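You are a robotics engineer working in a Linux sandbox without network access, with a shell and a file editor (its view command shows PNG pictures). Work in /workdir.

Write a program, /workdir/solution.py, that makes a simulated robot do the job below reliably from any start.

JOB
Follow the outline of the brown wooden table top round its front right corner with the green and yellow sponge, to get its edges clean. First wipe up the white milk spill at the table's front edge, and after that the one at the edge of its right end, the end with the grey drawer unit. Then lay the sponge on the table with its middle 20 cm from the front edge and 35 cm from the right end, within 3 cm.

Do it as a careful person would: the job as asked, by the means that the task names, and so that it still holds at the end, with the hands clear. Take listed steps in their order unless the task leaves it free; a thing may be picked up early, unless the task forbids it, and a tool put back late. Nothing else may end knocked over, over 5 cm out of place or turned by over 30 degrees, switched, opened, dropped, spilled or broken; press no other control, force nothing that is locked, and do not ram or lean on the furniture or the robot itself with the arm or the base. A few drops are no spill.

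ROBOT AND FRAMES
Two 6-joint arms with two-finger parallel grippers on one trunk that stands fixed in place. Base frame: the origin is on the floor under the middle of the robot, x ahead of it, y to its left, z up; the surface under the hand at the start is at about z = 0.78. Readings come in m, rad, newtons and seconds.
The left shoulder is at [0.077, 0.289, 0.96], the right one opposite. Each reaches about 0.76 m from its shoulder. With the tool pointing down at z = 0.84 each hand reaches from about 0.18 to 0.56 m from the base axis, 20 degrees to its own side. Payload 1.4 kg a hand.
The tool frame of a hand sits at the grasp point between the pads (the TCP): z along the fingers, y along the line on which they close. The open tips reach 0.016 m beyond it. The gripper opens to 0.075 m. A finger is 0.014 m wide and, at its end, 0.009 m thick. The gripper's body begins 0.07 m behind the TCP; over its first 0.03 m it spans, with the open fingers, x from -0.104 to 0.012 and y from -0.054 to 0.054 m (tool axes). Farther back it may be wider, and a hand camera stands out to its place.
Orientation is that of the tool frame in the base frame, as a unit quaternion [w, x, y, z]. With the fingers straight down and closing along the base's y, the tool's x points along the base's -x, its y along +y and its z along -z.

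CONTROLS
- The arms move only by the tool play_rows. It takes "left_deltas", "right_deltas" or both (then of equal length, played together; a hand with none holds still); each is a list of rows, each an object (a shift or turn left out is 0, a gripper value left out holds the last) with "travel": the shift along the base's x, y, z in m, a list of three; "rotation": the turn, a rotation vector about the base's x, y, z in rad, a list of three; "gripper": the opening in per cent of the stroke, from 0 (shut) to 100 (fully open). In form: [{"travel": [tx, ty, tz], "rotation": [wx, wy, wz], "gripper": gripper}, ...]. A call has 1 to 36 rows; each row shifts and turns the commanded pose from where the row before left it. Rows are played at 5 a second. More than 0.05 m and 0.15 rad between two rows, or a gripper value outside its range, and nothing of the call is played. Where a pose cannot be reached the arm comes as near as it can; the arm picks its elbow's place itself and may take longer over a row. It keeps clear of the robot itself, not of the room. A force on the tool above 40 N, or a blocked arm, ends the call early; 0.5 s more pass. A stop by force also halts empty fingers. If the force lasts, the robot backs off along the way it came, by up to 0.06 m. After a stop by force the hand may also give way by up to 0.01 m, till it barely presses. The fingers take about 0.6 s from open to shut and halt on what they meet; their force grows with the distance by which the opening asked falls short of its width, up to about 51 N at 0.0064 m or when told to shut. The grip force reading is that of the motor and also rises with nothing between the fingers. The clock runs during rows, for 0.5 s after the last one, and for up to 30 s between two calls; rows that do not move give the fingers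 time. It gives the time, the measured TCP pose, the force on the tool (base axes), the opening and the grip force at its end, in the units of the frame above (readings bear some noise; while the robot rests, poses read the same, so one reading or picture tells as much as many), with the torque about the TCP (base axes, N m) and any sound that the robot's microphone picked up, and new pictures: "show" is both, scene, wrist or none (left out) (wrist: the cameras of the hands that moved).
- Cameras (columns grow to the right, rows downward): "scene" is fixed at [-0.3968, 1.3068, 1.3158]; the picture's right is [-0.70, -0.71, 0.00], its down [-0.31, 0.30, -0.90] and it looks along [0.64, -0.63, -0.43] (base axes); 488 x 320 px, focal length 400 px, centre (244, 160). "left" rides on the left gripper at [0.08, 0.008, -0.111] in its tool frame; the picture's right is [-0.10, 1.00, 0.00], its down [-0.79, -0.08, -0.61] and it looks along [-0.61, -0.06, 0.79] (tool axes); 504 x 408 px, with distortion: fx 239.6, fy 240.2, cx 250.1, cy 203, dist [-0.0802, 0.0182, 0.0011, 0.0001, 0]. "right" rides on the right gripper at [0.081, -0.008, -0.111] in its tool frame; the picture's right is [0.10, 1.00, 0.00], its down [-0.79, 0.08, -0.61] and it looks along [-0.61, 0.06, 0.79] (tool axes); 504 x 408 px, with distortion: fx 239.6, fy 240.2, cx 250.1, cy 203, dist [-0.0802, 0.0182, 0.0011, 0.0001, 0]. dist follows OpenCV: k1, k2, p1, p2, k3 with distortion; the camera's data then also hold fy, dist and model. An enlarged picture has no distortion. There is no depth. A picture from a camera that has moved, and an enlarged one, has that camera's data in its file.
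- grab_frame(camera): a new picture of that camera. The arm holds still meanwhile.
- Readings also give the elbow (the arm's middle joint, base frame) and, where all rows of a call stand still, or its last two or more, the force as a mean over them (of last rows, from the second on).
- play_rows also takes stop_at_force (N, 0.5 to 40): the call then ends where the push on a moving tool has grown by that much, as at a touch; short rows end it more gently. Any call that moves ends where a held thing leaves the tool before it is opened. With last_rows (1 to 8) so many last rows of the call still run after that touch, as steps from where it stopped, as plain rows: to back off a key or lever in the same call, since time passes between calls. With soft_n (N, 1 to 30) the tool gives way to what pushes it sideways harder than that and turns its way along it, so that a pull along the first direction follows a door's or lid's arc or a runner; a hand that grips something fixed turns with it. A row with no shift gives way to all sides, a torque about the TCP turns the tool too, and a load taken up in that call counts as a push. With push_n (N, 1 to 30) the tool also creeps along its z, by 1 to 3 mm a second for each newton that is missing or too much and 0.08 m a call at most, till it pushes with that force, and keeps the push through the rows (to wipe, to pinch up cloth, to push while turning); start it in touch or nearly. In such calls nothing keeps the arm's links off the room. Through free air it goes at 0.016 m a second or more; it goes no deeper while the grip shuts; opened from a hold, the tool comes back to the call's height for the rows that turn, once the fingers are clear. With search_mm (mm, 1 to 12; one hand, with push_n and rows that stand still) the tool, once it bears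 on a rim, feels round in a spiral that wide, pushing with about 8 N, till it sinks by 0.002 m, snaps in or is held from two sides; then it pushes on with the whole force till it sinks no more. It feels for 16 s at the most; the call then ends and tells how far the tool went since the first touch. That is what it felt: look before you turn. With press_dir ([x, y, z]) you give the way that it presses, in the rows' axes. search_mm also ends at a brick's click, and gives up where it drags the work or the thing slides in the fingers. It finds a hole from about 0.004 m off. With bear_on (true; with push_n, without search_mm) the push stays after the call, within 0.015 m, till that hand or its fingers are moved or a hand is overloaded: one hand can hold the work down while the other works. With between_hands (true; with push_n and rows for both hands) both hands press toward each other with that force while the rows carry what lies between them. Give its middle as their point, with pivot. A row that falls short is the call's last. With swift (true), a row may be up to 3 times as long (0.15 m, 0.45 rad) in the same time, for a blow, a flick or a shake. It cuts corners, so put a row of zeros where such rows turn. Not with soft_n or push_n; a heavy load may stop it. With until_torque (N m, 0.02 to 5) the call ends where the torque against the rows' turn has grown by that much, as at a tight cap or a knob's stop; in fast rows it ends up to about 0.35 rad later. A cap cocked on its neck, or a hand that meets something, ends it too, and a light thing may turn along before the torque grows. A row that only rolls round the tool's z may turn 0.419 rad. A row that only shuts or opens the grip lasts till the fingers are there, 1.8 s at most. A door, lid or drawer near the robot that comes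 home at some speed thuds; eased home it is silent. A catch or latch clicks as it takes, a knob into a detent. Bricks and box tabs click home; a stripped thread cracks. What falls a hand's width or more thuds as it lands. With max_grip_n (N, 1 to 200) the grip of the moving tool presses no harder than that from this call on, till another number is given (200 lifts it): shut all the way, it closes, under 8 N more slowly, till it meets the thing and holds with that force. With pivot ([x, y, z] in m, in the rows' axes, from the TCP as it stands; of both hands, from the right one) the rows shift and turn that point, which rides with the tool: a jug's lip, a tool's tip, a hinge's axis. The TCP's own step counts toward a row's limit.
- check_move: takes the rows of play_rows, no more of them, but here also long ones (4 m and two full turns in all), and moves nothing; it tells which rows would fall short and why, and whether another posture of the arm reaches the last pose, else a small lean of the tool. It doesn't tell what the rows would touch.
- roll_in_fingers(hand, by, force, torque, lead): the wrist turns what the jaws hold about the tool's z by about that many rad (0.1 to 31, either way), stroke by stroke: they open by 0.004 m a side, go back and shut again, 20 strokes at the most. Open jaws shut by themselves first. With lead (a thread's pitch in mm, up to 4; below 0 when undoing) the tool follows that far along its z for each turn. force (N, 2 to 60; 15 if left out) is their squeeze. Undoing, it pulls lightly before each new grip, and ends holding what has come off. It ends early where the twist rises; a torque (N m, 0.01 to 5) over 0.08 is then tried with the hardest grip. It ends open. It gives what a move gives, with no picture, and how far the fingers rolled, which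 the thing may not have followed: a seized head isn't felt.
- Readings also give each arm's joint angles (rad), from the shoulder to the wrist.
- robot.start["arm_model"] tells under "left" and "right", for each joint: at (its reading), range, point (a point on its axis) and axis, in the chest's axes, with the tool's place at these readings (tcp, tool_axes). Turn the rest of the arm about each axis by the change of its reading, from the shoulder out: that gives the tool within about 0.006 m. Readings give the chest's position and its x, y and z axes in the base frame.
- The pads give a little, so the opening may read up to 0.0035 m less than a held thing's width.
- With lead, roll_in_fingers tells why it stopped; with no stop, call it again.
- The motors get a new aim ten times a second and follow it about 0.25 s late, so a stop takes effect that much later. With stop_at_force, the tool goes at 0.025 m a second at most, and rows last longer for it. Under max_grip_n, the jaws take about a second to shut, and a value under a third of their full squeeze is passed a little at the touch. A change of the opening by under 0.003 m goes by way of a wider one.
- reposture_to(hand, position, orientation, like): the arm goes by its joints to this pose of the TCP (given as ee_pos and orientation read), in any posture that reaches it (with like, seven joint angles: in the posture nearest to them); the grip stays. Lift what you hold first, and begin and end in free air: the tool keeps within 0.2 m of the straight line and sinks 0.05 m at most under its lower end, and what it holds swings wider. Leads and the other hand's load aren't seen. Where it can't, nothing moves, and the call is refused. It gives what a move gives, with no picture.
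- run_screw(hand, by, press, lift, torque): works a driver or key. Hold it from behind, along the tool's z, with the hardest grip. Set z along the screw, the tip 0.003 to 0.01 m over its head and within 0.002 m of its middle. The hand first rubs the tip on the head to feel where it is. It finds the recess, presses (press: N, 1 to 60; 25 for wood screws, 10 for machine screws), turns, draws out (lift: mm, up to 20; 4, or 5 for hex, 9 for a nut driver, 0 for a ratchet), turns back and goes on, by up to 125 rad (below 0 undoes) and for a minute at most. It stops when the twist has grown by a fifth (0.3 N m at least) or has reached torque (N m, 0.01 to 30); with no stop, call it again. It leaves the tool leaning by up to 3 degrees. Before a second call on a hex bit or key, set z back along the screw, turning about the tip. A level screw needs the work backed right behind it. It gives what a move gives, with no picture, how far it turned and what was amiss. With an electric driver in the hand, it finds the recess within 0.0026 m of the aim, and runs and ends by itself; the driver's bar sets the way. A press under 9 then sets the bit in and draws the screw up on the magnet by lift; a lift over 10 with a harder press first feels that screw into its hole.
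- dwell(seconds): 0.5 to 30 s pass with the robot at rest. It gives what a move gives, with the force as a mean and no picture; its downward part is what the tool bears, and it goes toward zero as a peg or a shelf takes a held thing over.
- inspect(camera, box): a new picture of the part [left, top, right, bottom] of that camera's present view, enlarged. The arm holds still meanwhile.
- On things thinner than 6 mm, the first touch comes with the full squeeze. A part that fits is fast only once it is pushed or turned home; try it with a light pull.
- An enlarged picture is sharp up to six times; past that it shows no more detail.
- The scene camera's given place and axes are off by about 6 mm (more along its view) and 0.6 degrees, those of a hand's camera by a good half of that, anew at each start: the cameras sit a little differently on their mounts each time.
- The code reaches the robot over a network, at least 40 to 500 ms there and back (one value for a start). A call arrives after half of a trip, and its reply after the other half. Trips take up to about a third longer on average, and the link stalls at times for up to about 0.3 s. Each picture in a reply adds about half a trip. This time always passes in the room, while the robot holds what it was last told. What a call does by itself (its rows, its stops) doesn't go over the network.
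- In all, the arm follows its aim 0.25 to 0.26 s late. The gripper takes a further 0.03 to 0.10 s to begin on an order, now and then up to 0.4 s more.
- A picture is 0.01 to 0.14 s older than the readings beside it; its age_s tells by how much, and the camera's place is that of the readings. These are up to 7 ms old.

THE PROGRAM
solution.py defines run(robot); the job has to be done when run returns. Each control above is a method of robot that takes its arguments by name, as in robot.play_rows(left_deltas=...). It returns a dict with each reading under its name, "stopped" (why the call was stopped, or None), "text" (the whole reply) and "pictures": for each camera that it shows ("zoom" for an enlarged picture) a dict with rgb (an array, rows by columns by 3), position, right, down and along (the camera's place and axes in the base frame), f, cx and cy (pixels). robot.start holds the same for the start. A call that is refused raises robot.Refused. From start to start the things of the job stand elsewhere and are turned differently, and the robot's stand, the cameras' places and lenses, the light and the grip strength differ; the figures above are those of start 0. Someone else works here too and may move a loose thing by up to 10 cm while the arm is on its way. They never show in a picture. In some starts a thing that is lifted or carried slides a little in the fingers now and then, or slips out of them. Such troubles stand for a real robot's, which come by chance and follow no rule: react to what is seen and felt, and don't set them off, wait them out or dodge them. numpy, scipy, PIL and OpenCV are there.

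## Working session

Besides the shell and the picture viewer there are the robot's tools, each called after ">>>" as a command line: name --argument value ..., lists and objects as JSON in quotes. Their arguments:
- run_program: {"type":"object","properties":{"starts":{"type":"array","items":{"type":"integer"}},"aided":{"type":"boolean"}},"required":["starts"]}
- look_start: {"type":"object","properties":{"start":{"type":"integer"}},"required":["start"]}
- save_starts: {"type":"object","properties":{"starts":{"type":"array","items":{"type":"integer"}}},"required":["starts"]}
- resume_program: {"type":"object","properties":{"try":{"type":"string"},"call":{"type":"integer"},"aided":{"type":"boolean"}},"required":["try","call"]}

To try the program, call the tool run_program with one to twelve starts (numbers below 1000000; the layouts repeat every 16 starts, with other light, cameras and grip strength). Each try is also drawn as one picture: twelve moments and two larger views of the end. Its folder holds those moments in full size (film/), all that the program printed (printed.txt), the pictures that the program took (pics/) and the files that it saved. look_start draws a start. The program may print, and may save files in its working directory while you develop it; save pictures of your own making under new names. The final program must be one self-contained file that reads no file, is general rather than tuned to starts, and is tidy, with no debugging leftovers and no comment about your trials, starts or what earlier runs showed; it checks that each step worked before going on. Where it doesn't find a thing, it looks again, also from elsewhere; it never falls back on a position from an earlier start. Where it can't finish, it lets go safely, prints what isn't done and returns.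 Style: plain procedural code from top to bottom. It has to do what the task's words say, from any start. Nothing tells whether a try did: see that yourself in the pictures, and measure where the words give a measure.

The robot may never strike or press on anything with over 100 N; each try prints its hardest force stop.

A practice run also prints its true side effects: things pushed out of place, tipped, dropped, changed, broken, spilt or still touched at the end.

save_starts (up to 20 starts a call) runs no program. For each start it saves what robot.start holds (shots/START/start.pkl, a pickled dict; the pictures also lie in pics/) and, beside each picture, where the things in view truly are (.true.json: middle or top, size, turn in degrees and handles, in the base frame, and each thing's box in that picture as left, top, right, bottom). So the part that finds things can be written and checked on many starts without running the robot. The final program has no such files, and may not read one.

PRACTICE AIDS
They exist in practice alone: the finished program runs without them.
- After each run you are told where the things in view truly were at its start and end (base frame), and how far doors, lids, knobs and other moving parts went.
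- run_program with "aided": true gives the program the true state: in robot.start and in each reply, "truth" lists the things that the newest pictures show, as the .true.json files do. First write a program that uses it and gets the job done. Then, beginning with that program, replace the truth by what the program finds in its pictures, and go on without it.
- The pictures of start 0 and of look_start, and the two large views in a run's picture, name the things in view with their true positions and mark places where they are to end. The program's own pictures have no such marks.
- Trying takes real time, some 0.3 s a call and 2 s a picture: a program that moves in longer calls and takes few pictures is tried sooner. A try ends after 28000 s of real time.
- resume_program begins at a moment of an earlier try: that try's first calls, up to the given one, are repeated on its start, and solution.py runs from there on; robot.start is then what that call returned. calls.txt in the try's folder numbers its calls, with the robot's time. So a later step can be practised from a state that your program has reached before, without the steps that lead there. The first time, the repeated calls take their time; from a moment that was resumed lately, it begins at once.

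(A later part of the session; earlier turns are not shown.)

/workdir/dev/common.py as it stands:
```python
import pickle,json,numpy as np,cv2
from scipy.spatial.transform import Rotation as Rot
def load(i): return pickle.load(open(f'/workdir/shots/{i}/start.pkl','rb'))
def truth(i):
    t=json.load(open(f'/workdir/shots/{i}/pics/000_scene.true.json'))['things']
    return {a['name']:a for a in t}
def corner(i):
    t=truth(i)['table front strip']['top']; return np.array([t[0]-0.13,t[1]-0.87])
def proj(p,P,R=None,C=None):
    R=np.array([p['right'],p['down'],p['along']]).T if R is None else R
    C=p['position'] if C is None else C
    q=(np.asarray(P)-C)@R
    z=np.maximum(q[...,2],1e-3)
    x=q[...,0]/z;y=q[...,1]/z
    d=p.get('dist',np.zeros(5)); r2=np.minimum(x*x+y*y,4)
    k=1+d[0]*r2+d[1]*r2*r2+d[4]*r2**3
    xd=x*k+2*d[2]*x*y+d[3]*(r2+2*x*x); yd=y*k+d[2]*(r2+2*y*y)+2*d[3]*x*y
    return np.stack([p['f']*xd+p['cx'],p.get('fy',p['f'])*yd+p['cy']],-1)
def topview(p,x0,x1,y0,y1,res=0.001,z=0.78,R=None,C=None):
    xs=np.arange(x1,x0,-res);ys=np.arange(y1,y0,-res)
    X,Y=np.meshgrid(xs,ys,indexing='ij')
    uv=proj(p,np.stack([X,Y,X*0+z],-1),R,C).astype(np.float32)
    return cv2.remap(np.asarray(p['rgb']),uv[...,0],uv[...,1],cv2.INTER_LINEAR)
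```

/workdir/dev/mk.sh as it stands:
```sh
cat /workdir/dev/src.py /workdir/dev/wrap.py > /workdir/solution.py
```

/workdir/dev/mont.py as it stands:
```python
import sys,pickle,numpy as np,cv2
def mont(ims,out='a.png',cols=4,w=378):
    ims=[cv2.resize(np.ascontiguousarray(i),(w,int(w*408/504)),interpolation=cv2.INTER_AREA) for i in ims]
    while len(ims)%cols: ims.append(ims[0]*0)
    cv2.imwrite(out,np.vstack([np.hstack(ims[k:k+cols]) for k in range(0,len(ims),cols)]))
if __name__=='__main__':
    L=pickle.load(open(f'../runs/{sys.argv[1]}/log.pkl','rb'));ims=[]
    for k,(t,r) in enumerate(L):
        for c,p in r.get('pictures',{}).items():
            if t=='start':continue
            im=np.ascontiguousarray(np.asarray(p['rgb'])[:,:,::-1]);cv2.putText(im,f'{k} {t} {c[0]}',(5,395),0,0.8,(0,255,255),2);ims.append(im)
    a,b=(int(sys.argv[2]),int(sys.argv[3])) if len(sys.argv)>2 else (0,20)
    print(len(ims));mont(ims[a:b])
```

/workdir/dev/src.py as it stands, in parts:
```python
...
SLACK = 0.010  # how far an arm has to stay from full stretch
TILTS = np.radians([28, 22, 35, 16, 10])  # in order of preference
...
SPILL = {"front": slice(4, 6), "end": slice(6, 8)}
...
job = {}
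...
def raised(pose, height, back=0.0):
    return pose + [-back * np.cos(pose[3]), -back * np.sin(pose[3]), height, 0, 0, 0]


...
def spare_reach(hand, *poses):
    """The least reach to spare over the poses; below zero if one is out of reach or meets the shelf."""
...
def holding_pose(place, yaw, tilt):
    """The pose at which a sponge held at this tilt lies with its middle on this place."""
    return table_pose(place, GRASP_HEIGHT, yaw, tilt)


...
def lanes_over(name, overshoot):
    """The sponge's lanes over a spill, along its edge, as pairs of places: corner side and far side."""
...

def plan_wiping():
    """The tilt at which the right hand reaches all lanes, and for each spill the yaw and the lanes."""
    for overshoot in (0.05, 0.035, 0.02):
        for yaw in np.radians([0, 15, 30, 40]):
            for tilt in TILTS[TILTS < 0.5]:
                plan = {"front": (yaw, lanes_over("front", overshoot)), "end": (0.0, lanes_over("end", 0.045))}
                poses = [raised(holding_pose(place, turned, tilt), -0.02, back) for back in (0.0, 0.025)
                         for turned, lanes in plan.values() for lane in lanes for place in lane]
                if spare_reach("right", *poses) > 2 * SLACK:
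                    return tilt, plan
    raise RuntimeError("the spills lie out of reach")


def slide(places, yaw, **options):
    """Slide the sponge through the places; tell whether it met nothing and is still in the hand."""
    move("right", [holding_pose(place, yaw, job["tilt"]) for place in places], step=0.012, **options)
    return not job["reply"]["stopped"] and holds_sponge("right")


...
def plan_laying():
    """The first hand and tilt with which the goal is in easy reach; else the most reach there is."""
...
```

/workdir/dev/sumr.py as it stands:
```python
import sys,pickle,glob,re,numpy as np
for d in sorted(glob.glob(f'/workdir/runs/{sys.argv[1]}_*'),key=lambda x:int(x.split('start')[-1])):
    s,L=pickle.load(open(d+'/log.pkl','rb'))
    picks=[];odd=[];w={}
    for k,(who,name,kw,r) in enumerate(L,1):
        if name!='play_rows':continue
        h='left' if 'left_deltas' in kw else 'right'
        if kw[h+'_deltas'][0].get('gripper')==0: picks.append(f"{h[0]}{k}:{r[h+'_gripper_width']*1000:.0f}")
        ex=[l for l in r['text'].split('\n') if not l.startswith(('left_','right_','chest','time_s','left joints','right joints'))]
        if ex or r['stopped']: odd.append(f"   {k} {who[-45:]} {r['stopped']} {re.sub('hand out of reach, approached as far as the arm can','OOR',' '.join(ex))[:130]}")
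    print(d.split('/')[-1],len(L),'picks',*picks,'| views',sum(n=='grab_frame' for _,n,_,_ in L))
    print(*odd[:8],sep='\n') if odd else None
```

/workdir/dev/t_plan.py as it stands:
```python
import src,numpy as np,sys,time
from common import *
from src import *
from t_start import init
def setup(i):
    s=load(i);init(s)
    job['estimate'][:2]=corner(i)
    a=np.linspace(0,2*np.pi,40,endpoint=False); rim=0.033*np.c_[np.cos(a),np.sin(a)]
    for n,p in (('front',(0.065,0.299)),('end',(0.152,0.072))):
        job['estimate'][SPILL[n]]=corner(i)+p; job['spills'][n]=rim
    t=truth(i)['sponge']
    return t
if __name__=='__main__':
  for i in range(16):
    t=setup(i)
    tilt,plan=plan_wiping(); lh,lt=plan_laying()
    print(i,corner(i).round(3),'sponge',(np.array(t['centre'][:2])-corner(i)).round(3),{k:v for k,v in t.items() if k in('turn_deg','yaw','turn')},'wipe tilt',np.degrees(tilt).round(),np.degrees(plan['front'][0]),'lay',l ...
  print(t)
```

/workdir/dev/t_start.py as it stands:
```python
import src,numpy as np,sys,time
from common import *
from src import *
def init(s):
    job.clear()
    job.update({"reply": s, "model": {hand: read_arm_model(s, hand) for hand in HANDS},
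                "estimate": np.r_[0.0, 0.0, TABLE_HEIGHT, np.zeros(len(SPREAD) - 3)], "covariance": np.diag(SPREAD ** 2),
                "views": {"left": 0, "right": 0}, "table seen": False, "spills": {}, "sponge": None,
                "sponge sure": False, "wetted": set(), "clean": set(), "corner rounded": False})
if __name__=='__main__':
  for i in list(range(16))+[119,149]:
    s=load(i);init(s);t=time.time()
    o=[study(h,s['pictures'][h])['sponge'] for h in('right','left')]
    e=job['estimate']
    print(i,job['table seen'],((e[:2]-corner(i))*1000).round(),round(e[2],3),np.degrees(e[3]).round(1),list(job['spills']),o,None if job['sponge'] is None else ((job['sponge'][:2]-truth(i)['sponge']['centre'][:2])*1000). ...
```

```bash
cd /workdir && for d in runs/*/; do c=$(grep -c "robot's body" $d/trace.txt 2>/dev/null); [ "${c:-0}" != 0 ] && echo $d $c; done; grep -h "robot's body" runs/021*/trace.txt | cut -c1-300 | head -24; grep -n "SHELF\|CAMERA" dev/src_v2.py
```

```text
runs/009_start0/ 45
runs/009_start5/ 1
runs/021_start215/ 4
runs/021_start219/ 10
101 128.7 wipe_spills>wipe_edges>scrub>press_along>slide>move r 12 err [2, -38, -1] p [0.3252, 0.0598, 0.813] F [-1.5, -7.5, 5.6] w 0.0331 10.2 ["right hand out of reach, approached as far as the arm can: row 11 (row 11: the arm would meet the robot's body; short by 0.009 m and 0.0 rad)"]
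166 218.5 wipe_spills>wipe_edges>scrub>press_along>slide>move r 12 err [0, -20, -2] p [0.3247, 0.0767, 0.8129] F [-2.6, -9.3, 4.7] w 0.0338 10.0 ["right hand out of reach, approached as far as the arm can: row 12 (row 12: the arm would meet the robot's body; short by 0.002 m and 0.0 rad)"]
233 309.3 wipe_spills>wipe_edges>scrub>slide>move r 12 err [-5, 121, -1] p [0.326, 0.0751, 0.8122] F [0.6, 3.4, 4.9] w 0.0344 10.6 ["right hand out of reach, approached as far as the arm can: row 2 (row 2: the arm would meet the robot's body; short by 0.004 m and 0.0 rad)"]
308 421.9 wipe_spills>wipe_edges>follow_outline>press_along>slide>move r 16 err [-2, -27, 1] p [0.3237, 0.0672, 0.8154] F [-0.6, -6.7, 4.9] w 0.032 9.9 ["right hand out of reach, approached as far as the arm can: row 16 (row 16: the arm would meet the robot's body; short by 0.01 m and 0.0 rad)"]
101 149.3 wipe_spills>wipe_edges>scrub>press_along>slide>move r 12 err [9, -90, -1] p [0.3305, 0.0197, 0.8168] F [-0.7, -7.7, 5.9] w 0.0311 10.7 ["right hand out of reach, approached as far as the arm can: row 6 (row 6: the arm would meet the robot's body; short by 0.002 m and 0.0 rad)"]
154 223.1 wipe_spills>wipe_edges>scrub>press_along>slide>move r 12 err [6, -72, -4] p [0.3279, 0.0362, 0.8136] F [-0.8, -6.7, 5.2] w 0.0347 10.3 ["right hand out of reach, approached as far as the arm can: row 8 (row 8: the arm would meet the robot's body; short by 0.007 m and 0.0 rad)"]
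156 225.1 wipe_spills>let_go>settle r 1 err [0, 1, -3] p [0.328, 0.0368, 0.8145] F [-1.0, -6.6, 5.0] w 0.0347 9.6 ["right hand out of reach, approached as far as the arm can: row 1 (row 1: the arm would meet the robot's body; short by 0.003 m and 0.0 rad)"]
159 229.8 wipe_spills>let_go>steer>move r 1 err [-9, 11, -7] p [0.3192, 0.0468, 0.8106] F [-0.7, -2.9, 2.0] w 0.0747 0.4 ["right hand out of reach, approached as far as the arm can: row 1 (row 1: the arm would meet the robot's body; short by 0.003 m and 0.0 rad)"]
195 283.3 wipe_spills>wipe_edges>scrub>press_along>slide>move r 12 err [7, -70, -3] p [0.3289, 0.0377, 0.8154] F [-0.8, -7.0, 6.2] w 0.0334 10.4 ["right hand out of reach, approached as far as the arm can: row 8 (row 8: the arm would meet the robot's body; short by 0.005 m and 0.0 rad)"]
248 355.7 wipe_spills>wipe_edges>scrub>press_along>slide>move r 12 err [6, -56, -1] p [0.3278, 0.0517, 0.8169] F [-1.3, -5.0, 3.9] w 0.0321 10.6 ["right hand out of reach, approached as far as the arm can: row 9 (row 9: the arm would meet the robot's body; short by 0.002 m and 0.0 rad)"]
301 428.2 wipe_spills>wipe_edges>scrub>press_along>slide>move r 12 err [6, -62, -2] p [0.3279, 0.0452, 0.8161] F [-0.7, -5.9, 5.4] w 0.0333 9.9 ["right hand out of reach, approached as far as the arm can: row 9 (row 9: the arm would meet the robot's body; short by 0.009 m and 0.0 rad)"]
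354 501.3 wipe_spills>wipe_edges>scrub>press_along>slide>move r 12 err [4, -35, -4] p [0.326, 0.0716, 0.8142] F [-0.3, -6.7, 5.0] w 0.0358 9.6 ["right hand out of reach, approached as far as the arm can: row 11 (row 11: the arm would meet the robot's body; short by 0.007 m and 0.0 rad)"]
408 575.6 wipe_spills>wipe_edges>scrub>press_along>slide>move r 12 err [4, -47, -5] p [0.3262, 0.0601, 0.8131] F [-3.0, -8.2, 5.3] w 0.0354 10.4 ["right hand out of reach, approached as far as the arm can: row 10 (row 10: the arm would meet the robot's body; short by 0.007 m and 0.0 rad)"]
463 650.0 wipe_spills>wipe_edges>scrub>press_along>slide>move r 12 err [5, -57, -4] p [0.3275, 0.0498, 0.8144] F [0.2, -4.6, 5.1] w 0.0339 10.7 ["right hand out of reach, approached as far as the arm can: row 9 (row 9: the arm would meet the robot's body; short by 0.005 m and 0.0 rad)"]
21:CAMERA = np.array([0.081, 0.0, -0.111])  # in the tool frame
22:SHELF = (0.195, 0.885)  # a hand camera clears the robot's own shelf beyond this x or above this z
162:        cameras = np.array([position + axes @ CAMERA, pose[:3] + axes_of(pose) @ CAMERA])
163:        clearance = (cameras[:, [0, 2]] - SHELF).max(axis=1).min()
```

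```bash
cd /workdir && diff dev/src_v2.py dev/src.py; cat runs/022_start11/printed.txt; tail -5 runs/022_start11/trace.txt; cat dev/slip.py
```

```text
22c22
< SHELF = (0.195, 0.885)  # a hand camera clears the robot's own shelf beyond this x or above this z
---
> SHELF = (0.20, 0.885)  # a hand camera clears the robot's own shelf beyond this x or above this z
675c675
<             settle(hand)
---
>             settle(hand, 0.006)
790c790
<                 poses = [raised(holding_pose(place, turned, tilt), -0.01)
---
>                 poses = [raised(holding_pose(place, turned, tilt), -0.02, back) for back in (0.0, 0.025)
798,800c798,800
<     """Slide the sponge through the places; tell whether it went all the way in the hand."""
<     poses = [holding_pose(place, yaw, job["tilt"]) for place in places]
<     return move("right", poses, step=0.012, **options) and holds_sponge("right")
---
>     """Slide the sponge through the places; tell whether it met nothing and is still in the hand."""
>     move("right", [holding_pose(place, yaw, job["tilt"]) for place in places], step=0.012, **options)
>     return not job["reply"]["stopped"] and holds_sponge("right")
stopped: the spills lie out of reach
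not done: wiping up the spill at the front; wiping up the spill at the end; following the outline round the corner; laying the sponge in its place
   VIEW 19 left 0.3s table [0.2596, -0.2681, 0.7827, -0.0063] sp True ([0.4187, 0.1794, 3.1545], [0.1562, 0.4485]) true [0.435, 0.181, 0.796] 0.812
20 29.4 withdraw>go_to_rest>move l 9 err [-3, 0, 2] p [0.257, 0.4261, 0.974] F [-2.3, -2.9, -2.7] w 0.0751 0.0 
END table [0.2596, -0.2681, 0.7827, -0.0063] {'front': [0.065, 0.2974], 'end': [0.1504, 0.0728]}
END left [0.5, -0.1, 0.3, 1.4, 1.3, 1.5] [3.0, -2.1, -1.4, -1.3, 1.0, 0.4]
END right [-0.7, 0.5, 0.5, 3.8, -0.8, -1.0] [-2.3, -0.8, 1.0, -2.1, -1.8, 1.4]

_play=play; _cnt={}
def play(hand,rows,**o):
    who=[fr.name for fr in _tb.extract_stack()]
    key=int(round(job['estimate'][0]*20-0.54))*0+int(job['robot'].start['left_joint angles'][0]*1000)%2
    ctx='carry' if who[-2]=='move' and who[-3]=='carry' and o=={} and len(rows)>4 else 'scrub' if 'scrub' in who else 'outline' if 'follow_outline' in who else None
    if ctx:
        _cnt[ctx]=_cnt.get(ctx,0)+1
        if (ctx,_cnt[ctx]) in ((('carry',1),('carry',3),('carry',6),('carry',8)),(('carry',2),('scrub',5),('outline',2),('scrub',45)))[key] and holds_sponge(hand):
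            _play(hand,rows[:len(rows)//2],**o)
            up=0.008 if ctx=='carry' else 0.04
            _play(hand,[{'gripper':100},{},{'travel':[0,0,up]},{},{'gripper':0},{}])
            job['reply']['stopped']='injected';job['aim'][hand]=reading(hand);print('INJECT',ctx,_cnt[ctx],hand,job['reply'][hand+'_gripper_width'],[w for w in who if w in('fetch','wipe_edges','lay_sponge','set_aside')])
            return False
    return _play(hand,rows,**o)
```

```bash
cd /workdir/dev && cp src.py src_v3.py && python - <<'E'
s=open('src.py').read()
old=s[s.index('def plan_wiping():'):s.index('def slide(')]
new='''def plan_wiping():
    """The tilt at which the right hand best reaches all lanes, and for each spill the yaw and the lanes."""
    options = []
    for overshoot in (0.05, 0.035, 0.02):
        for yaw in np.radians([0, 15, 30, 40]):
            for tilt in TILTS[TILTS < 0.5]:
                plan = {"front": (yaw, lanes_over("front", overshoot)), "end": (0.0, lanes_over("end", 0.045))}
                poses = [raised(holding_pose(place, turned, tilt), -0.02, back) for back in (0.0, 0.025)
                         for turned, lanes in plan.values() for lane in lanes for place in lane]
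                spare = spare_reach("right", *poses)
                if spare > 2 * SLACK:
                    return tilt, plan
                options.append((spare - 0.01 * yaw + 0.1 * overshoot, tilt, plan))
    return max(options, key=lambda option: option[0])[1:]


'''
open('src.py','w').write(s.replace(old,new))
E
cat > t_plan2.py <<'E'
from t_plan import *
for i in (0,7,1,13,10,2,3):
  for d in ((-.025,0),(-.012,0),(0,0),(.012,0),(.025,0),(.02,.02),(.02,-.02),(-.02,.02),(-.02,-.02)):
    setup(i); job['estimate'][:2]+=d
    for n in SPILL: job['estimate'][SPILL[n]]+=d
    t0=time.process_time();tilt,plan=plan_wiping();t0=time.process_time()-t0; lh,lt=plan_laying()
    poses=[holding_pose(place,turned,tilt) for turned,lanes in plan.values() for lane in lanes for place in lane]
    print(i,d,'tilt',np.degrees(tilt).round(),'yaw',np.degrees(plan['front'][0]).round(),'far',plan['front'][1][0][1].round(3),len(plan['front'][1]),'spare %.3f'%spare_reach('right',*poses),'lay',lh,np.degrees(lt).round(),'%.1fs'%t0)
E
python t_plan2.py
```

```text
0 (-0.025, 0) tilt 10.0 yaw 0.0 far [0.055 0.354] 2 spare 0.099 lay left 28.0 4.9s
0 (-0.012, 0) tilt 10.0 yaw 0.0 far [0.055 0.354] 2 spare 0.090 lay left 28.0 4.9s
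0 (0, 0) tilt 10.0 yaw 0.0 far [0.055 0.354] 2 spare 0.083 lay left 28.0 0.4s
0 (0.012, 0) tilt 22.0 yaw 0.0 far [0.055 0.354] 2 spare 0.109 lay left 28.0 0.2s
0 (0.025, 0) tilt 28.0 yaw 0.0 far [0.055 0.354] 2 spare 0.118 lay left 28.0 0.1s
0 (0.02, 0.02) tilt 28.0 yaw 0.0 far [0.055 0.354] 2 spare 0.104 lay left 28.0 0.1s
0 (0.02, -0.02) tilt 28.0 yaw 0.0 far [0.055 0.354] 2 spare 0.136 lay left 28.0 0.1s
0 (-0.02, 0.02) tilt 10.0 yaw 0.0 far [0.055 0.354] 2 spare 0.080 lay left 28.0 3.5s
0 (-0.02, -0.02) tilt 10.0 yaw 0.0 far [0.055 0.354] 2 spare 0.111 lay left 28.0 2.8s
7 (-0.025, 0) tilt 10.0 yaw 0.0 far [0.055 0.354] 2 spare 0.060 lay left 28.0 2.9s
7 (-0.012, 0) tilt 10.0 yaw 0.0 far [0.055 0.354] 2 spare 0.052 lay left 28.0 2.8s
7 (0, 0) tilt 10.0 yaw 0.0 far [0.055 0.354] 2 spare 0.045 lay left 28.0 0.2s
7 (0.012, 0) tilt 22.0 yaw 0.0 far [0.055 0.354] 2 spare 0.069 lay left 28.0 0.1s
7 (0.025, 0) tilt 28.0 yaw 0.0 far [0.055 0.354] 2 spare 0.077 lay left 28.0 0.1s
7 (0.02, 0.02) tilt 28.0 yaw 0.0 far [0.055 0.354] 2 spare 0.063 lay left 28.0 0.1s
7 (0.02, -0.02) tilt 28.0 yaw 0.0 far [0.055 0.354] 2 spare 0.096 lay left 28.0 0.1s
7 (-0.02, 0.02) tilt 10.0 yaw 0.0 far [0.055 0.354] 2 spare 0.041 lay left 28.0 2.6s
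7 (-0.02, -0.02) tilt 10.0 yaw 0.0 far [0.055 0.354] 2 spare 0.073 lay left 28.0 2.7s
1 (-0.025, 0) tilt 28.0 yaw 0.0 far [0.055 0.354] 2 spare 0.077 lay left 28.0 0.1s
1 (-0.012, 0) tilt 28.0 yaw 0.0 far [0.055 0.354] 2 spare 0.070 lay left 28.0 0.1s
1 (0, 0) tilt 28.0 yaw 0.0 far [0.055 0.354] 2 spare 0.063 lay left 28.0 0.1s
1 (0.012, 0) tilt 28.0 yaw 0.0 far [0.055 0.354] 2 spare 0.056 lay left 28.0 0.1s
1 (0.025, 0) tilt 28.0 yaw 0.0 far [0.055 0.354] 2 spare 0.049 lay left 28.0 0.1s
1 (0.02, 0.02) tilt 28.0 yaw 0.0 far [0.055 0.354] 2 spare 0.036 lay left 28.0 0.1s
1 (0.02, -0.02) tilt 28.0 yaw 0.0 far [0.055 0.354] 2 spare 0.067 lay left 28.0 0.1s
1 (-0.02, 0.02) tilt 28.0 yaw 0.0 far [0.055 0.354] 2 spare 0.058 lay left 28.0 0.1s
1 (-0.02, -0.02) tilt 28.0 yaw 0.0 far [0.055 0.354] 2 spare 0.091 lay left 28.0 0.1s
13 (-0.025, 0) tilt 28.0 yaw 0.0 far [0.055 0.354] 2 spare 0.035 lay left 28.0 0.1s
13 (-0.012, 0) tilt 28.0 yaw 0.0 far [0.055 0.354] 2 spare 0.028 lay left 28.0 0.1s
13 (0, 0) tilt 28.0 yaw 0.0 far [0.055 0.354] 2 spare 0.022 lay left 28.0 0.1s
13 (0.012, 0) tilt 28.0 yaw 15.0 far [0.055 0.354] 2 spare 0.030 lay left 28.0 0.4s
13 (0.025, 0) tilt 28.0 yaw 15.0 far [0.055 0.354] 2 spare 0.022 lay left 28.0 0.4s
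13 (0.02, 0.02) tilt 28.0 yaw 30.0 far [0.055 0.354] 2 spare 0.019 lay left 28.0 0.8s
13 (0.02, -0.02) tilt 28.0 yaw 0.0 far [0.055 0.354] 2 spare 0.028 lay left 28.0 0.1s
13 (-0.02, 0.02) tilt 28.0 yaw 15.0 far [0.055 0.354] 2 spare 0.030 lay left 28.0 0.3s
13 (-0.02, -0.02) tilt 28.0 yaw 0.0 far [0.055 0.354] 2 spare 0.049 lay left 28.0 0.1s
10 (-0.025, 0) tilt 28.0 yaw 0.0 far [0.055 0.354] 2 spare 0.087 lay left 28.0 0.1s
10 (-0.012, 0) tilt 28.0 yaw 0.0 far [0.055 0.354] 2 spare 0.078 lay left 28.0 0.1s
10 (0, 0) tilt 28.0 yaw 0.0 far [0.055 0.354] 2 spare 0.070 lay left 35.0 0.1s
10 (0.012, 0) tilt 28.0 yaw 0.0 far [0.055 0.354] 2 spare 0.062 lay left 35.0 0.1s
10 (0.025, 0) tilt 28.0 yaw 0.0 far [0.055 0.354] 2 spare 0.053 lay left 35.0 0.1s
10 (0.02, 0.02) tilt 28.0 yaw 0.0 far [0.055 0.354] 2 spare 0.042 lay left 35.0 0.1s
10 (0.02, -0.02) tilt 28.0 yaw 0.0 far [0.055 0.354] 2 spare 0.070 lay left 35.0 0.1s
10 (-0.02, 0.02) tilt 28.0 yaw 0.0 far [0.055 0.354] 2 spare 0.069 lay left 28.0 0.1s
10 (-0.02, -0.02) tilt 28.0 yaw 0.0 far [0.055 0.354] 2 spare 0.098 lay left 35.0 0.1s
2 (-0.025, 0) tilt 28.0 yaw 0.0 far [0.055 0.354] 2 spare 0.049 lay left 28.0 0.1s
2 (-0.012, 0) tilt 28.0 yaw 0.0 far [0.055 0.354] 2 spare 0.041 lay left 28.0 0.1s
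2 (0, 0) tilt 28.0 yaw 0.0 far [0.055 0.354] 2 spare 0.033 lay left 28.0 0.1s
2 (0.012, 0) tilt 28.0 yaw 0.0 far [0.055 0.354] 2 spare 0.026 lay left 28.0 0.1s
2 (0.025, 0) tilt 28.0 yaw 0.0 far [0.055 0.354] 2 spare 0.017 lay left 35.0 0.1s
2 (0.02, 0.02) tilt 28.0 yaw 15.0 far [0.055 0.354] 2 spare 0.018 lay left 28.0 0.4s
2 (0.02, -0.02) tilt 28.0 yaw 0.0 far [0.055 0.354] 2 spare 0.035 lay left 35.0 0.1s
2 (-0.02, 0.02) tilt 28.0 yaw 0.0 far [0.055 0.354] 2 spare 0.030 lay left 28.0 0.1s
2 (-0.02, -0.02) tilt 28.0 yaw 0.0 far [0.055 0.354] 2 spare 0.061 lay left 28.0 0.1s
3 (-0.025, 0) tilt 28.0 yaw 15.0 far [0.055 0.354] 2 spare 0.022 lay left 28.0 0.4s
3 (-0.012, 0) tilt 28.0 yaw 30.0 far [0.055 0.354] 2 spare 0.024 lay left 28.0 0.7s
3 (0, 0) tilt 28.0 yaw 40.0 far [0.055 0.354] 2 spare 0.019 lay left 28.0 1.2s
3 (0.012, 0) tilt 28.0 yaw 30.0 far [0.055 0.338] 2 spare 0.020 lay left 28.0 2.5s
3 (0.025, 0) tilt 28.0 yaw 30.0 far [0.055 0.324] 2 spare 0.022 lay left 28.0 4.5s
3 (0.02, 0.02) tilt 28.0 yaw 40.0 far [0.055 0.324] 2 spare 0.013 lay left 28.0 5.5s
3 (0.02, -0.02) tilt 28.0 yaw 30.0 far [0.055 0.354] 2 spare 0.018 lay left 28.0 0.9s
3 (-0.02, 0.02) tilt 28.0 yaw 30.0 far [0.055 0.338] 2 spare 0.025 lay left 28.0 2.2s
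3 (-0.02, -0.02) tilt 28.0 yaw 0.0 far [0.055 0.354] 2 spare 0.022 lay left 28.0 0.1s
```

```bash
cd /workdir && sh dev/mk.sh && python -c "import ast;ast.parse(open('solution.py').read())"
```

```text
(no output)
```

>>> run_program --starts '[224,231,235,236,227,232,234,238,225,237,230,239]'

```text
start 224: the program ran to its end; ended at 355 s after 239 calls; force stops 0; side effects: none; picture: runs/023_start224/film.png
truly, at the start (base frame, m): sponge middle [0.34, 0.246, 0.796]; table front strip top [0.407, 0.55, 0.78], turned -90.0 degrees; parcel scale tare button middle [0.576, -0.25, 0.844], slid to -0.0 (shut 0.0, open 0.002)
truly, at the end (base frame, m): sponge middle [0.481, 0.028, 0.796]; table front strip top [0.407, 0.55, 0.78], turned -90.0 degrees; rubber stamp middle [0.66, -0.46, 0.909], turned -80.0 degrees
truly, parts that move: parcel scale tare button slides from 0 (shut) to 2 (open) mm: -0 at the start, -0 to -0 on the way, -0 at the end; feed key slides from 0 (shut) to 3 (open) mm: -0 at the start, -0 to -0 on the way, -0 at the end; mode dial turns from -40 (shut) to 40 (open) degrees: -40 at the start, -40 to -40 on the way, -40 at the end
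milk left at the front: 0.0 square cm
milk left at the end: 0.0 square cm
the sponge lies 0.3 cm from its place
done

start 231: the program ran to its end; ended at 377 s after 238 calls; force stops 0; side effects: none; picture: runs/023_start231/film.png
truly, at the start (base frame, m): sponge middle [0.396, 0.225, 0.796]; table front strip top [0.407, 0.6, 0.78], turned -90.0 degrees; parcel scale tare button middle [0.576, -0.2, 0.844], slid to -0.0 (shut 0.0, open 0.002); parcel scale middle [0.695, -0.14, 0.97], turned -90.0 degrees
truly, at the end (base frame, m): sponge middle [0.484, 0.079, 0.796]; table front strip top [0.407, 0.6, 0.78], turned -90.0 degrees; rubber stamp middle [0.66, -0.41, 0.909], turned -80.0 degrees; ink pad middle [0.68, -0.55, 0.878], turned -90.0 degrees
truly, parts that move: parcel scale tare button slides from 0 (shut) to 2 (open) mm: -0 at the start, -0 to -0 on the way, -0 at the end; feed key slides from 0 (shut) to 3 (open) mm: -0 at the start, -0 to -0 on the way, -0 at the end; mode dial turns from -40 (shut) to 40 (open) degrees: -40 at the start, -40 to -40 on the way, -40 at the end
milk left at the front: 0.0 square cm
milk left at the end: 0.0 square cm
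the sponge lies 0.5 cm from its place
done

start 235: the program ran to its end; ended at 395 s after 236 calls; force stops 0; side effects: none; picture: runs/023_start235/film.png
truly, at the start (base frame, m): sponge middle [0.435, 0.181, 0.796]; table front strip top [0.407, 0.6, 0.78], turned -90.0 degrees; parcel scale middle [0.695, -0.14, 0.97], turned -90.0 degrees; rubber stamp middle [0.66, -0.41, 0.909], turned -80.0 degrees
truly, at the end (base frame, m): sponge middle [0.48, 0.079, 0.796]; table front strip top [0.407, 0.6, 0.78], turned -90.0 degrees; rubber stamp middle [0.66, -0.41, 0.909], turned -80.0 degrees; ink pad middle [0.68, -0.55, 0.878], turned -90.0 degrees
truly, parts that move: parcel scale tare button slides from 0 (shut) to 2 (open) mm: -0 at the start, -0 to -0 on the way, -0 at the end; feed key slides from 0 (shut) to 3 (open) mm: -0 at the start, -0 to -0 on the way, -0 at the end
milk left at the front: 0.0 square cm
milk left at the end: 0.0 square cm
the sponge lies 0.2 cm from its place
done

start 236: the program ran to its end; ended at 361 s after 237 calls; force stops 0; side effects: none; picture: runs/023_start236/film.png
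truly, at the start (base frame, m): sponge middle [0.439, 0.175, 0.796]; table front strip top [0.407, 0.6, 0.78], turned -90.0 degrees; parcel scale tare button middle [0.576, -0.2, 0.844], slid to -0.0 (shut 0.0, open 0.002)
truly, at the end (base frame, m): sponge middle [0.48, 0.078, 0.796]; table front strip top [0.407, 0.6, 0.78], turned -90.0 degrees; rubber stamp middle [0.66, -0.41, 0.909], turned -80.0 degrees; ink pad middle [0.68, -0.55, 0.878], turned -90.0 degrees
truly, parts that move: parcel scale tare button slides from 0 (shut) to 2 (open) mm: -0 at the start, -0 to -0 on the way, -0 at the end; feed key slides from 0 (shut) to 3 (open) mm: -0 at the start, -0 to -0 on the way, -0 at the end
milk left at the front: 0.0 square cm
milk left at the end: 0.0 square cm
the sponge lies 0.4 cm from its place
done

start 227: the program ran to its end; ended at 453 s after 239 calls; force stops 0; side effects: none; picture: runs/023_start227/film.png
truly, at the start (base frame, m): sponge middle [0.453, 0.228, 0.796]; table front strip top [0.507, 0.65, 0.78], turned -90.0 degrees; parcel scale tare button middle [0.676, -0.15, 0.844], slid to -0.0 (shut 0.0, open 0.002)
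truly, at the end (base frame, m): sponge middle [0.579, 0.129, 0.796]; table front strip top [0.507, 0.65, 0.78], turned -90.0 degrees
truly, parts that move: parcel scale tare button slides from 0 (shut) to 2 (open) mm: -0 at the start, -0 to -0 on the way, -0 at the end; feed key slides from 0 (shut) to 3 (open) mm: -0 at the start, -0 to -0 on the way, -0 at the end
milk left at the front: 0.0 square cm
milk left at the end: 0.0 square cm
the sponge lies 0.2 cm from its place
done

start 232: the program ran to its end; ended at 391 s after 241 calls; force stops 0; side effects: none; picture: runs/023_start232/film.png
truly, at the start (base frame, m): sponge middle [0.528, 0.312, 0.796]; table front strip top [0.507, 0.65, 0.78], turned -90.0 degrees; parcel scale tare button middle [0.676, -0.15, 0.844], slid to -0.0 (shut 0.0, open 0.002)
truly, at the end (base frame, m): sponge middle [0.579, 0.127, 0.796]; table front strip top [0.507, 0.65, 0.78], turned -90.0 degrees
truly, parts that move: parcel scale tare button slides from 0 (shut) to 2 (open) mm: -0 at the start, -0 to -0 on the way, -0 at the end; feed key slides from 0 (shut) to 3 (open) mm: -0 at the start, -0 to -0 on the way, -0 at the end
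milk left at the front: 0.0 square cm
milk left at the end: 0.0 square cm
the sponge lies 0.2 cm from its place
done

start 234: the program ran to its end; ended at 432 s after 239 calls; force stops 0; side effects: none; picture: runs/023_start234/film.png
truly, at the start (base frame, m): sponge middle [0.598, 0.152, 0.796]; table front strip top [0.507, 0.55, 0.78], turned -90.0 degrees; parcel scale tare button middle [0.676, -0.25, 0.844], slid to -0.0 (shut 0.0, open 0.002)
truly, at the end (base frame, m): sponge middle [0.581, 0.028, 0.796]; table front strip top [0.507, 0.55, 0.78], turned -90.0 degrees
truly, parts that move: parcel scale tare button slides from 0 (shut) to 2 (open) mm: -0 at the start, -0 to -0 on the way, -0 at the end; undo key slides from 0 (shut) to 3 (open) mm: -0 at the start, -0 to -0 on the way, -0 at the end; mode dial turns from -40 (shut) to 40 (open) degrees: -40 at the start, -40 to -40 on the way, -40 at the end; print key slides from 0 (shut) to 3 (open) mm: -0 at the start, -0 to -0 on the way, -0 at the end; terminal power switch turns from -12 (shut) to 12 (open) degrees: 12 at the start, 12 to 12 on the way, 12 at the end; feed key slides from 0 (shut) to 3 (open) mm: -0 at the start, -0 to -0 on the way, -0 at the end
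milk left at the front: 0.0 square cm
milk left at the end: 0.0 square cm
the sponge lies 0.3 cm from its place
done

start 238: the program ran to its end; ended at 402 s after 247 calls; force stops 0; side effects: none; picture: runs/023_start238/film.png
truly, at the start (base frame, m): sponge middle [0.435, 0.237, 0.796]; table front strip top [0.507, 0.55, 0.78], turned -90.0 degrees; parcel scale tare button middle [0.676, -0.25, 0.844], slid to -0.0 (shut 0.0, open 0.002)
truly, at the end (base frame, m): sponge middle [0.577, 0.029, 0.796]; table front strip top [0.507, 0.55, 0.78], turned -90.0 degrees
truly, parts that move: parcel scale tare button slides from 0 (shut) to 2 (open) mm: -0 at the start, -0 to -0 on the way, -0 at the end
milk left at the front: 0.0 square cm
milk left at the end: 0.0 square cm
the sponge lies 0.3 cm from its place
done

start 225: the program ran to its end; ended at 442 s after 238 calls; force stops 0; side effects: none; picture: runs/023_start225/film.png
truly, at the start (base frame, m): sponge middle [0.439, 0.214, 0.796]; table front strip top [0.457, 0.6, 0.78], turned -90.0 degrees; parcel scale tare button middle [0.626, -0.2, 0.844], slid to -0.0 (shut 0.0, open 0.002)
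truly, at the end (base frame, m): sponge middle [0.532, 0.079, 0.796]; table front strip top [0.457, 0.6, 0.78], turned -90.0 degrees
truly, parts that move: parcel scale tare button slides from 0 (shut) to 2 (open) mm: -0 at the start, -0 to -0 on the way, -0 at the end; feed key slides from 0 (shut) to 3 (open) mm: -0 at the start, -0 to -0 on the way, -0 at the end; mode dial turns from -40 (shut) to 40 (open) degrees: -40 at the start, -40 to -40 on the way, -40 at the end
milk left at the front: 0.0 square cm
milk left at the end: 0.0 square cm
the sponge lies 0.4 cm from its place
done

start 237: the program ran to its end; ended at 374 s after 237 calls; force stops 0; side effects: none; picture: runs/023_start237/film.png
truly, at the start (base frame, m): sponge middle [0.392, 0.25, 0.796]; table front strip top [0.457, 0.65, 0.78], turned -90.0 degrees
truly, at the end (base frame, m): sponge middle [0.53, 0.133, 0.796]; table front strip top [0.457, 0.65, 0.78], turned -90.0 degrees
truly, parts that move: parcel scale tare button slides from 0 (shut) to 2 (open) mm: -0 at the start, -0 to -0 on the way, -0 at the end; mode dial turns from -40 (shut) to 40 (open) degrees: -40 at the start, -40 to -40 on the way, -40 at the end; feed key slides from 0 (shut) to 3 (open) mm: -0 at the start, -0 to -0 on the way, -0 at the end
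milk left at the front: 0.0 square cm
milk left at the end: 0.0 square cm
the sponge lies 0.2 cm from its place
done

start 230: the program ran to its end; ended at 402 s after 239 calls; force stops 0; side effects: none; picture: runs/023_start230/film.png
truly, at the start (base frame, m): sponge middle [0.56, 0.115, 0.796]; table front strip top [0.507, 0.6, 0.78], turned -90.0 degrees
truly, at the end (base frame, m): sponge middle [0.581, 0.077, 0.796]; table front strip top [0.507, 0.6, 0.78], turned -90.0 degrees
truly, parts that move: parcel scale tare button slides from 0 (shut) to 2 (open) mm: -0 at the start, -0 to -0 on the way, -0 at the end; feed key slides from 0 (shut) to 3 (open) mm: -0 at the start, -0 to -0 on the way, -0 at the end; mode dial turns from -40 (shut) to 40 (open) degrees: -40 at the start, -40 to -40 on the way, -40 at the end
milk left at the front: 0.0 square cm
milk left at the end: 0.0 square cm
the sponge lies 0.4 cm from its place
done

start 239: the program ran to its end; ended at 378 s after 236 calls; force stops 0; side effects: none; picture: runs/023_start239/film.png
truly, at the start (base frame, m): sponge middle [0.522, 0.3, 0.796]; table front strip top [0.457, 0.65, 0.78], turned -90.0 degrees; parcel scale tare button middle [0.626, -0.15, 0.844], slid to -0.0 (shut 0.0, open 0.002)
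truly, at the end (base frame, m): sponge middle [0.529, 0.129, 0.796]; table front strip top [0.457, 0.65, 0.78], turned -90.0 degrees
truly, parts that move: parcel scale tare button slides from 0 (shut) to 2 (open) mm: -0 at the start, -0 to -0 on the way, -0 at the end; undo key slides from 0 (shut) to 3 (open) mm: -0 at the start, -0 to -0 on the way, -0 at the end; print key slides from 0 (shut) to 3 (open) mm: -0 at the start, -0 to -0 on the way, -0 at the end; mode dial turns from -40 (shut) to 40 (open) degrees: -40 at the start, -40 to -40 on the way, -40 at the end; terminal power switch turns from -12 (shut) to 12 (open) degrees: 12 at the start, 12 to 12 on the way, 12 at the end; feed key slides from 0 (shut) to 3 (open) mm: -0 at the start, -0 to -0 on the way, -0 at the end
milk left at the front: 0.0 square cm
milk left at the end: 0.0 square cm
the sponge lies 0.2 cm from its place
done
```

```bash
cd /workdir/dev && python sumr.py 023
```

```text
023_start224 239 picks l38:33 r87:40 l210:37 | views 43
023_start225 238 picks l38:32 r87:38 l209:37 | views 43
023_start227 239 picks l41:35 r89:36 l210:35 | views 44
023_start230 239 picks l41:38 r88:34 l211:40 | views 44
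023_start231 238 picks l38:32 r87:40 l209:34 | views 43
023_start232 241 picks l41:34 r89:36 l212:34 | views 44
023_start234 239 picks l40:39 r89:38 l211:37 | views 44
023_start235 236 picks l38:35 r85:38 l207:35 | views 43
023_start236 237 picks l38:34 r86:40 l207:35 | views 43
023_start237 237 picks l38:35 r87:36 l208:36 | views 43
023_start238 247 picks l41:35 r89:28 l219:36 | views 46
023_start239 236 picks l38:38 r85:35 l207:35 | views 43
```

View /workdir/runs/023_start235/film.png

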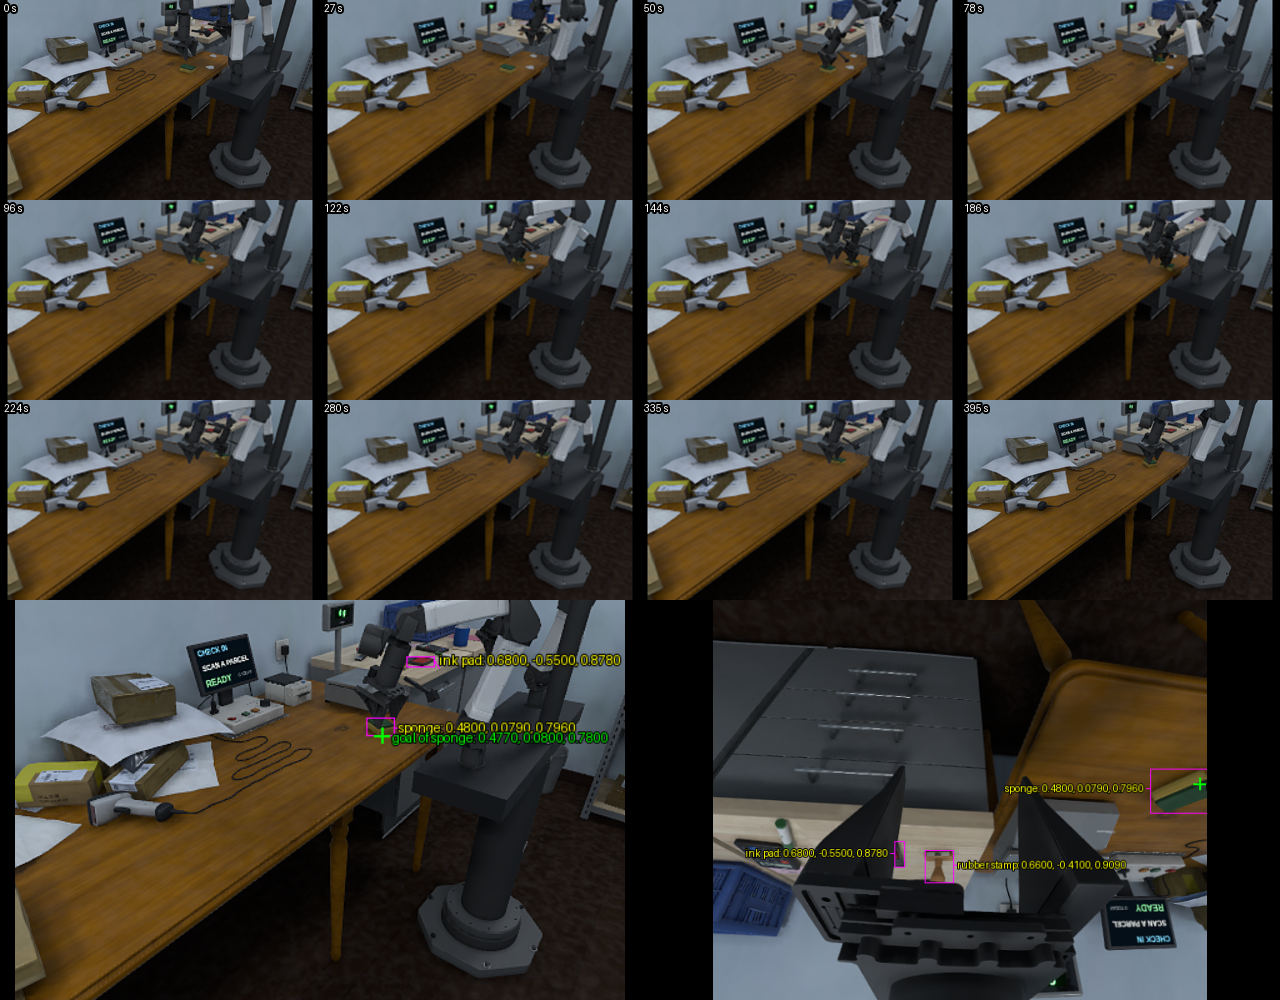

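```bash
cd /workdir/dev && cat pics.py; python - <<'E'
import glob,re,numpy as np
for d in sorted(glob.glob('/workdir/runs/02[13]_*')):
    out=[]
    for l in open(d+'/trace.txt'):
        m=re.search(r'VIEW (\d+) (\w+).*sp True \(\[.*?\], \[(.*?)\]\)',l)
        if m:
            p=np.array(eval(m.group(3)))
            if not out or np.linalg.norm(p-out[-1][1])>0.015: out.append((int(m.group(1)),p))
    print(d.split('/')[-1],[(n,p.round(2).tolist()) for n,p in out])
E
```

```text
import sys,pickle,numpy as np,cv2
from mont import mont
pat=sys.argv[1];ims=[]
for run in sys.argv[2:]:
    lo,hi=0,9999
    if ':' in run: run,lo,hi=run.split(':');lo=int(lo);hi=int(hi)
    s,L=pickle.load(open(f'../runs/{run}/log.pkl','rb'))
    for k,(who,name,kw,r) in enumerate(L,1):
        if pat in who and lo<=k<=hi:
            for c,p in (r.get('pictures') or {}).items():
                im=np.asarray(p['rgb'])[:,:,::-1].astype(np.float32)
                im=np.ascontiguousarray(np.clip(im*min(2.5,170/np.percentile(im,90)),0,255).astype(np.uint8)[::-1,::-1])
                cv2.putText(im,f'{run[4:]} {k} {c[0]}',(5,25),0,0.8,(0,255,255),2);ims.append(im)
print(len(ims));mont(ims[:24],cols=4 if len(ims)>6 else 3,w=378 if len(ims)>6 else 504)
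021_start208 [(0, [0.06, 0.56]), (52, [0.17, 0.27]), (175, [0.12, 0.35]), (227, [0.2, 0.35])]
021_start210 [(6, [0.15, 0.52]), (54, [0.08, 0.21]), (176, [0.12, 0.33]), (185, [0.11, 0.34]), (194, [0.13, 0.32]), (226, [0.2, 0.35])]
021_start211 [(6, [0.08, 0.44]), (55, [0.12, 0.2]), (177, [0.12, 0.28]), (228, [0.2, 0.35])]
021_start212 [(0, [0.2, 0.49]), (52, [0.17, 0.25]), (175, [0.12, 0.35]), (226, [0.2, 0.35])]
021_start213 [(12, [0.24, 0.35]), (50, [0.17, 0.25]), (171, [0.12, 0.35]), (224, [0.2, 0.35])]
021_start214 [(6, [0.18, 0.38]), (53, [0.09, 0.2]), (176, [0.12, 0.33]), (226, [0.2, 0.35])]
021_start215 [(0, [0.12, 0.49]), (52, [0.17, 0.27]), (107, [0.06, 0.32]), (406, [0.12, 0.35]), (456, [0.2, 0.35])]
021_start216 [(12, [0.15, 0.53]), (55, [0.12, 0.2]), (178, [0.12, 0.27]), (229, [0.2, 0.35])]
021_start218 [(6, [0.22, 0.47]), (51, [0.09, 0.4]), (174, [0.12, 0.35]), (226, [0.2, 0.35])]
021_start219 [(0, [0.15, 0.45]), (52, [0.17, 0.27]), (107, [0.06, 0.27]), (163, [0.06, 0.29]), (254, [0.06, 0.3]), (361, [0.06, 0.32]), (470, [0.06, 0.3]), (520, [0.2, 0.35])]
021_start221 [(0, [0.06, 0.46]), (52, [0.17, 0.25]), (175, [0.12, 0.3]), (227, [0.2, 0.35])]
021_start222 [(0, [0.06, 0.55]), (51, [0.09, 0.4]), (173, [0.12, 0.35]), (224, [0.2, 0.35])]
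023_start224 [(0, [0.06, 0.55]), (9, [0.07, 0.56]), (51, [0.17, 0.27]), (172, [0.12, 0.35]), (222, [0.2, 0.35])]
023_start225 [(0, [0.11, 0.47]), (22, [0.11, 0.49]), (51, [0.17, 0.25]), (171, [0.12, 0.35]), (221, [0.2, 0.35])]
023_start227 [(6, [0.08, 0.44]), (53, [0.13, 0.2]), (172, [0.12, 0.28]), (222, [0.2, 0.35])]
023_start230 [(6, [0.18, 0.38]), (52, [0.09, 0.2]), (173, [0.12, 0.33]), (222, [0.2, 0.35])]
023_start231 [(0, [0.12, 0.49]), (51, [0.17, 0.25]), (171, [0.12, 0.3]), (221, [0.2, 0.35])]
023_start232 [(9, [0.15, 0.53]), (53, [0.12, 0.2]), (174, [0.12, 0.28]), (224, [0.2, 0.35])]
023_start234 [(5, [0.22, 0.47]), (53, [0.08, 0.4]), (173, [0.12, 0.35]), (222, [0.2, 0.35])]
023_start235 [(0, [0.15, 0.45]), (6, [0.17, 0.46]), (9, [0.16, 0.45]), (49, [0.17, 0.27]), (219, [0.2, 0.35])]
023_start236 [(0, [0.16, 0.45]), (50, [0.17, 0.25]), (169, [0.12, 0.3]), (220, [0.2, 0.35])]
023_start237 [(0, [0.07, 0.47]), (51, [0.17, 0.25]), (170, [0.12, 0.3]), (220, [0.2, 0.35])]
023_start238 [(6, [0.06, 0.55]), (53, [0.09, 0.4]), (175, [0.12, 0.35]), (230, [0.2, 0.35])]
023_start239 [(12, [0.2, 0.52]), (49, [0.17, 0.25]), (169, [0.17, 0.28]), (219, [0.2, 0.35])]
```

```bash
cd /workdir/dev && python pics.py milk_left 023_start224 023_start231 023_start227 023_start232 023_start234 023_start238
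```

```text
14
```

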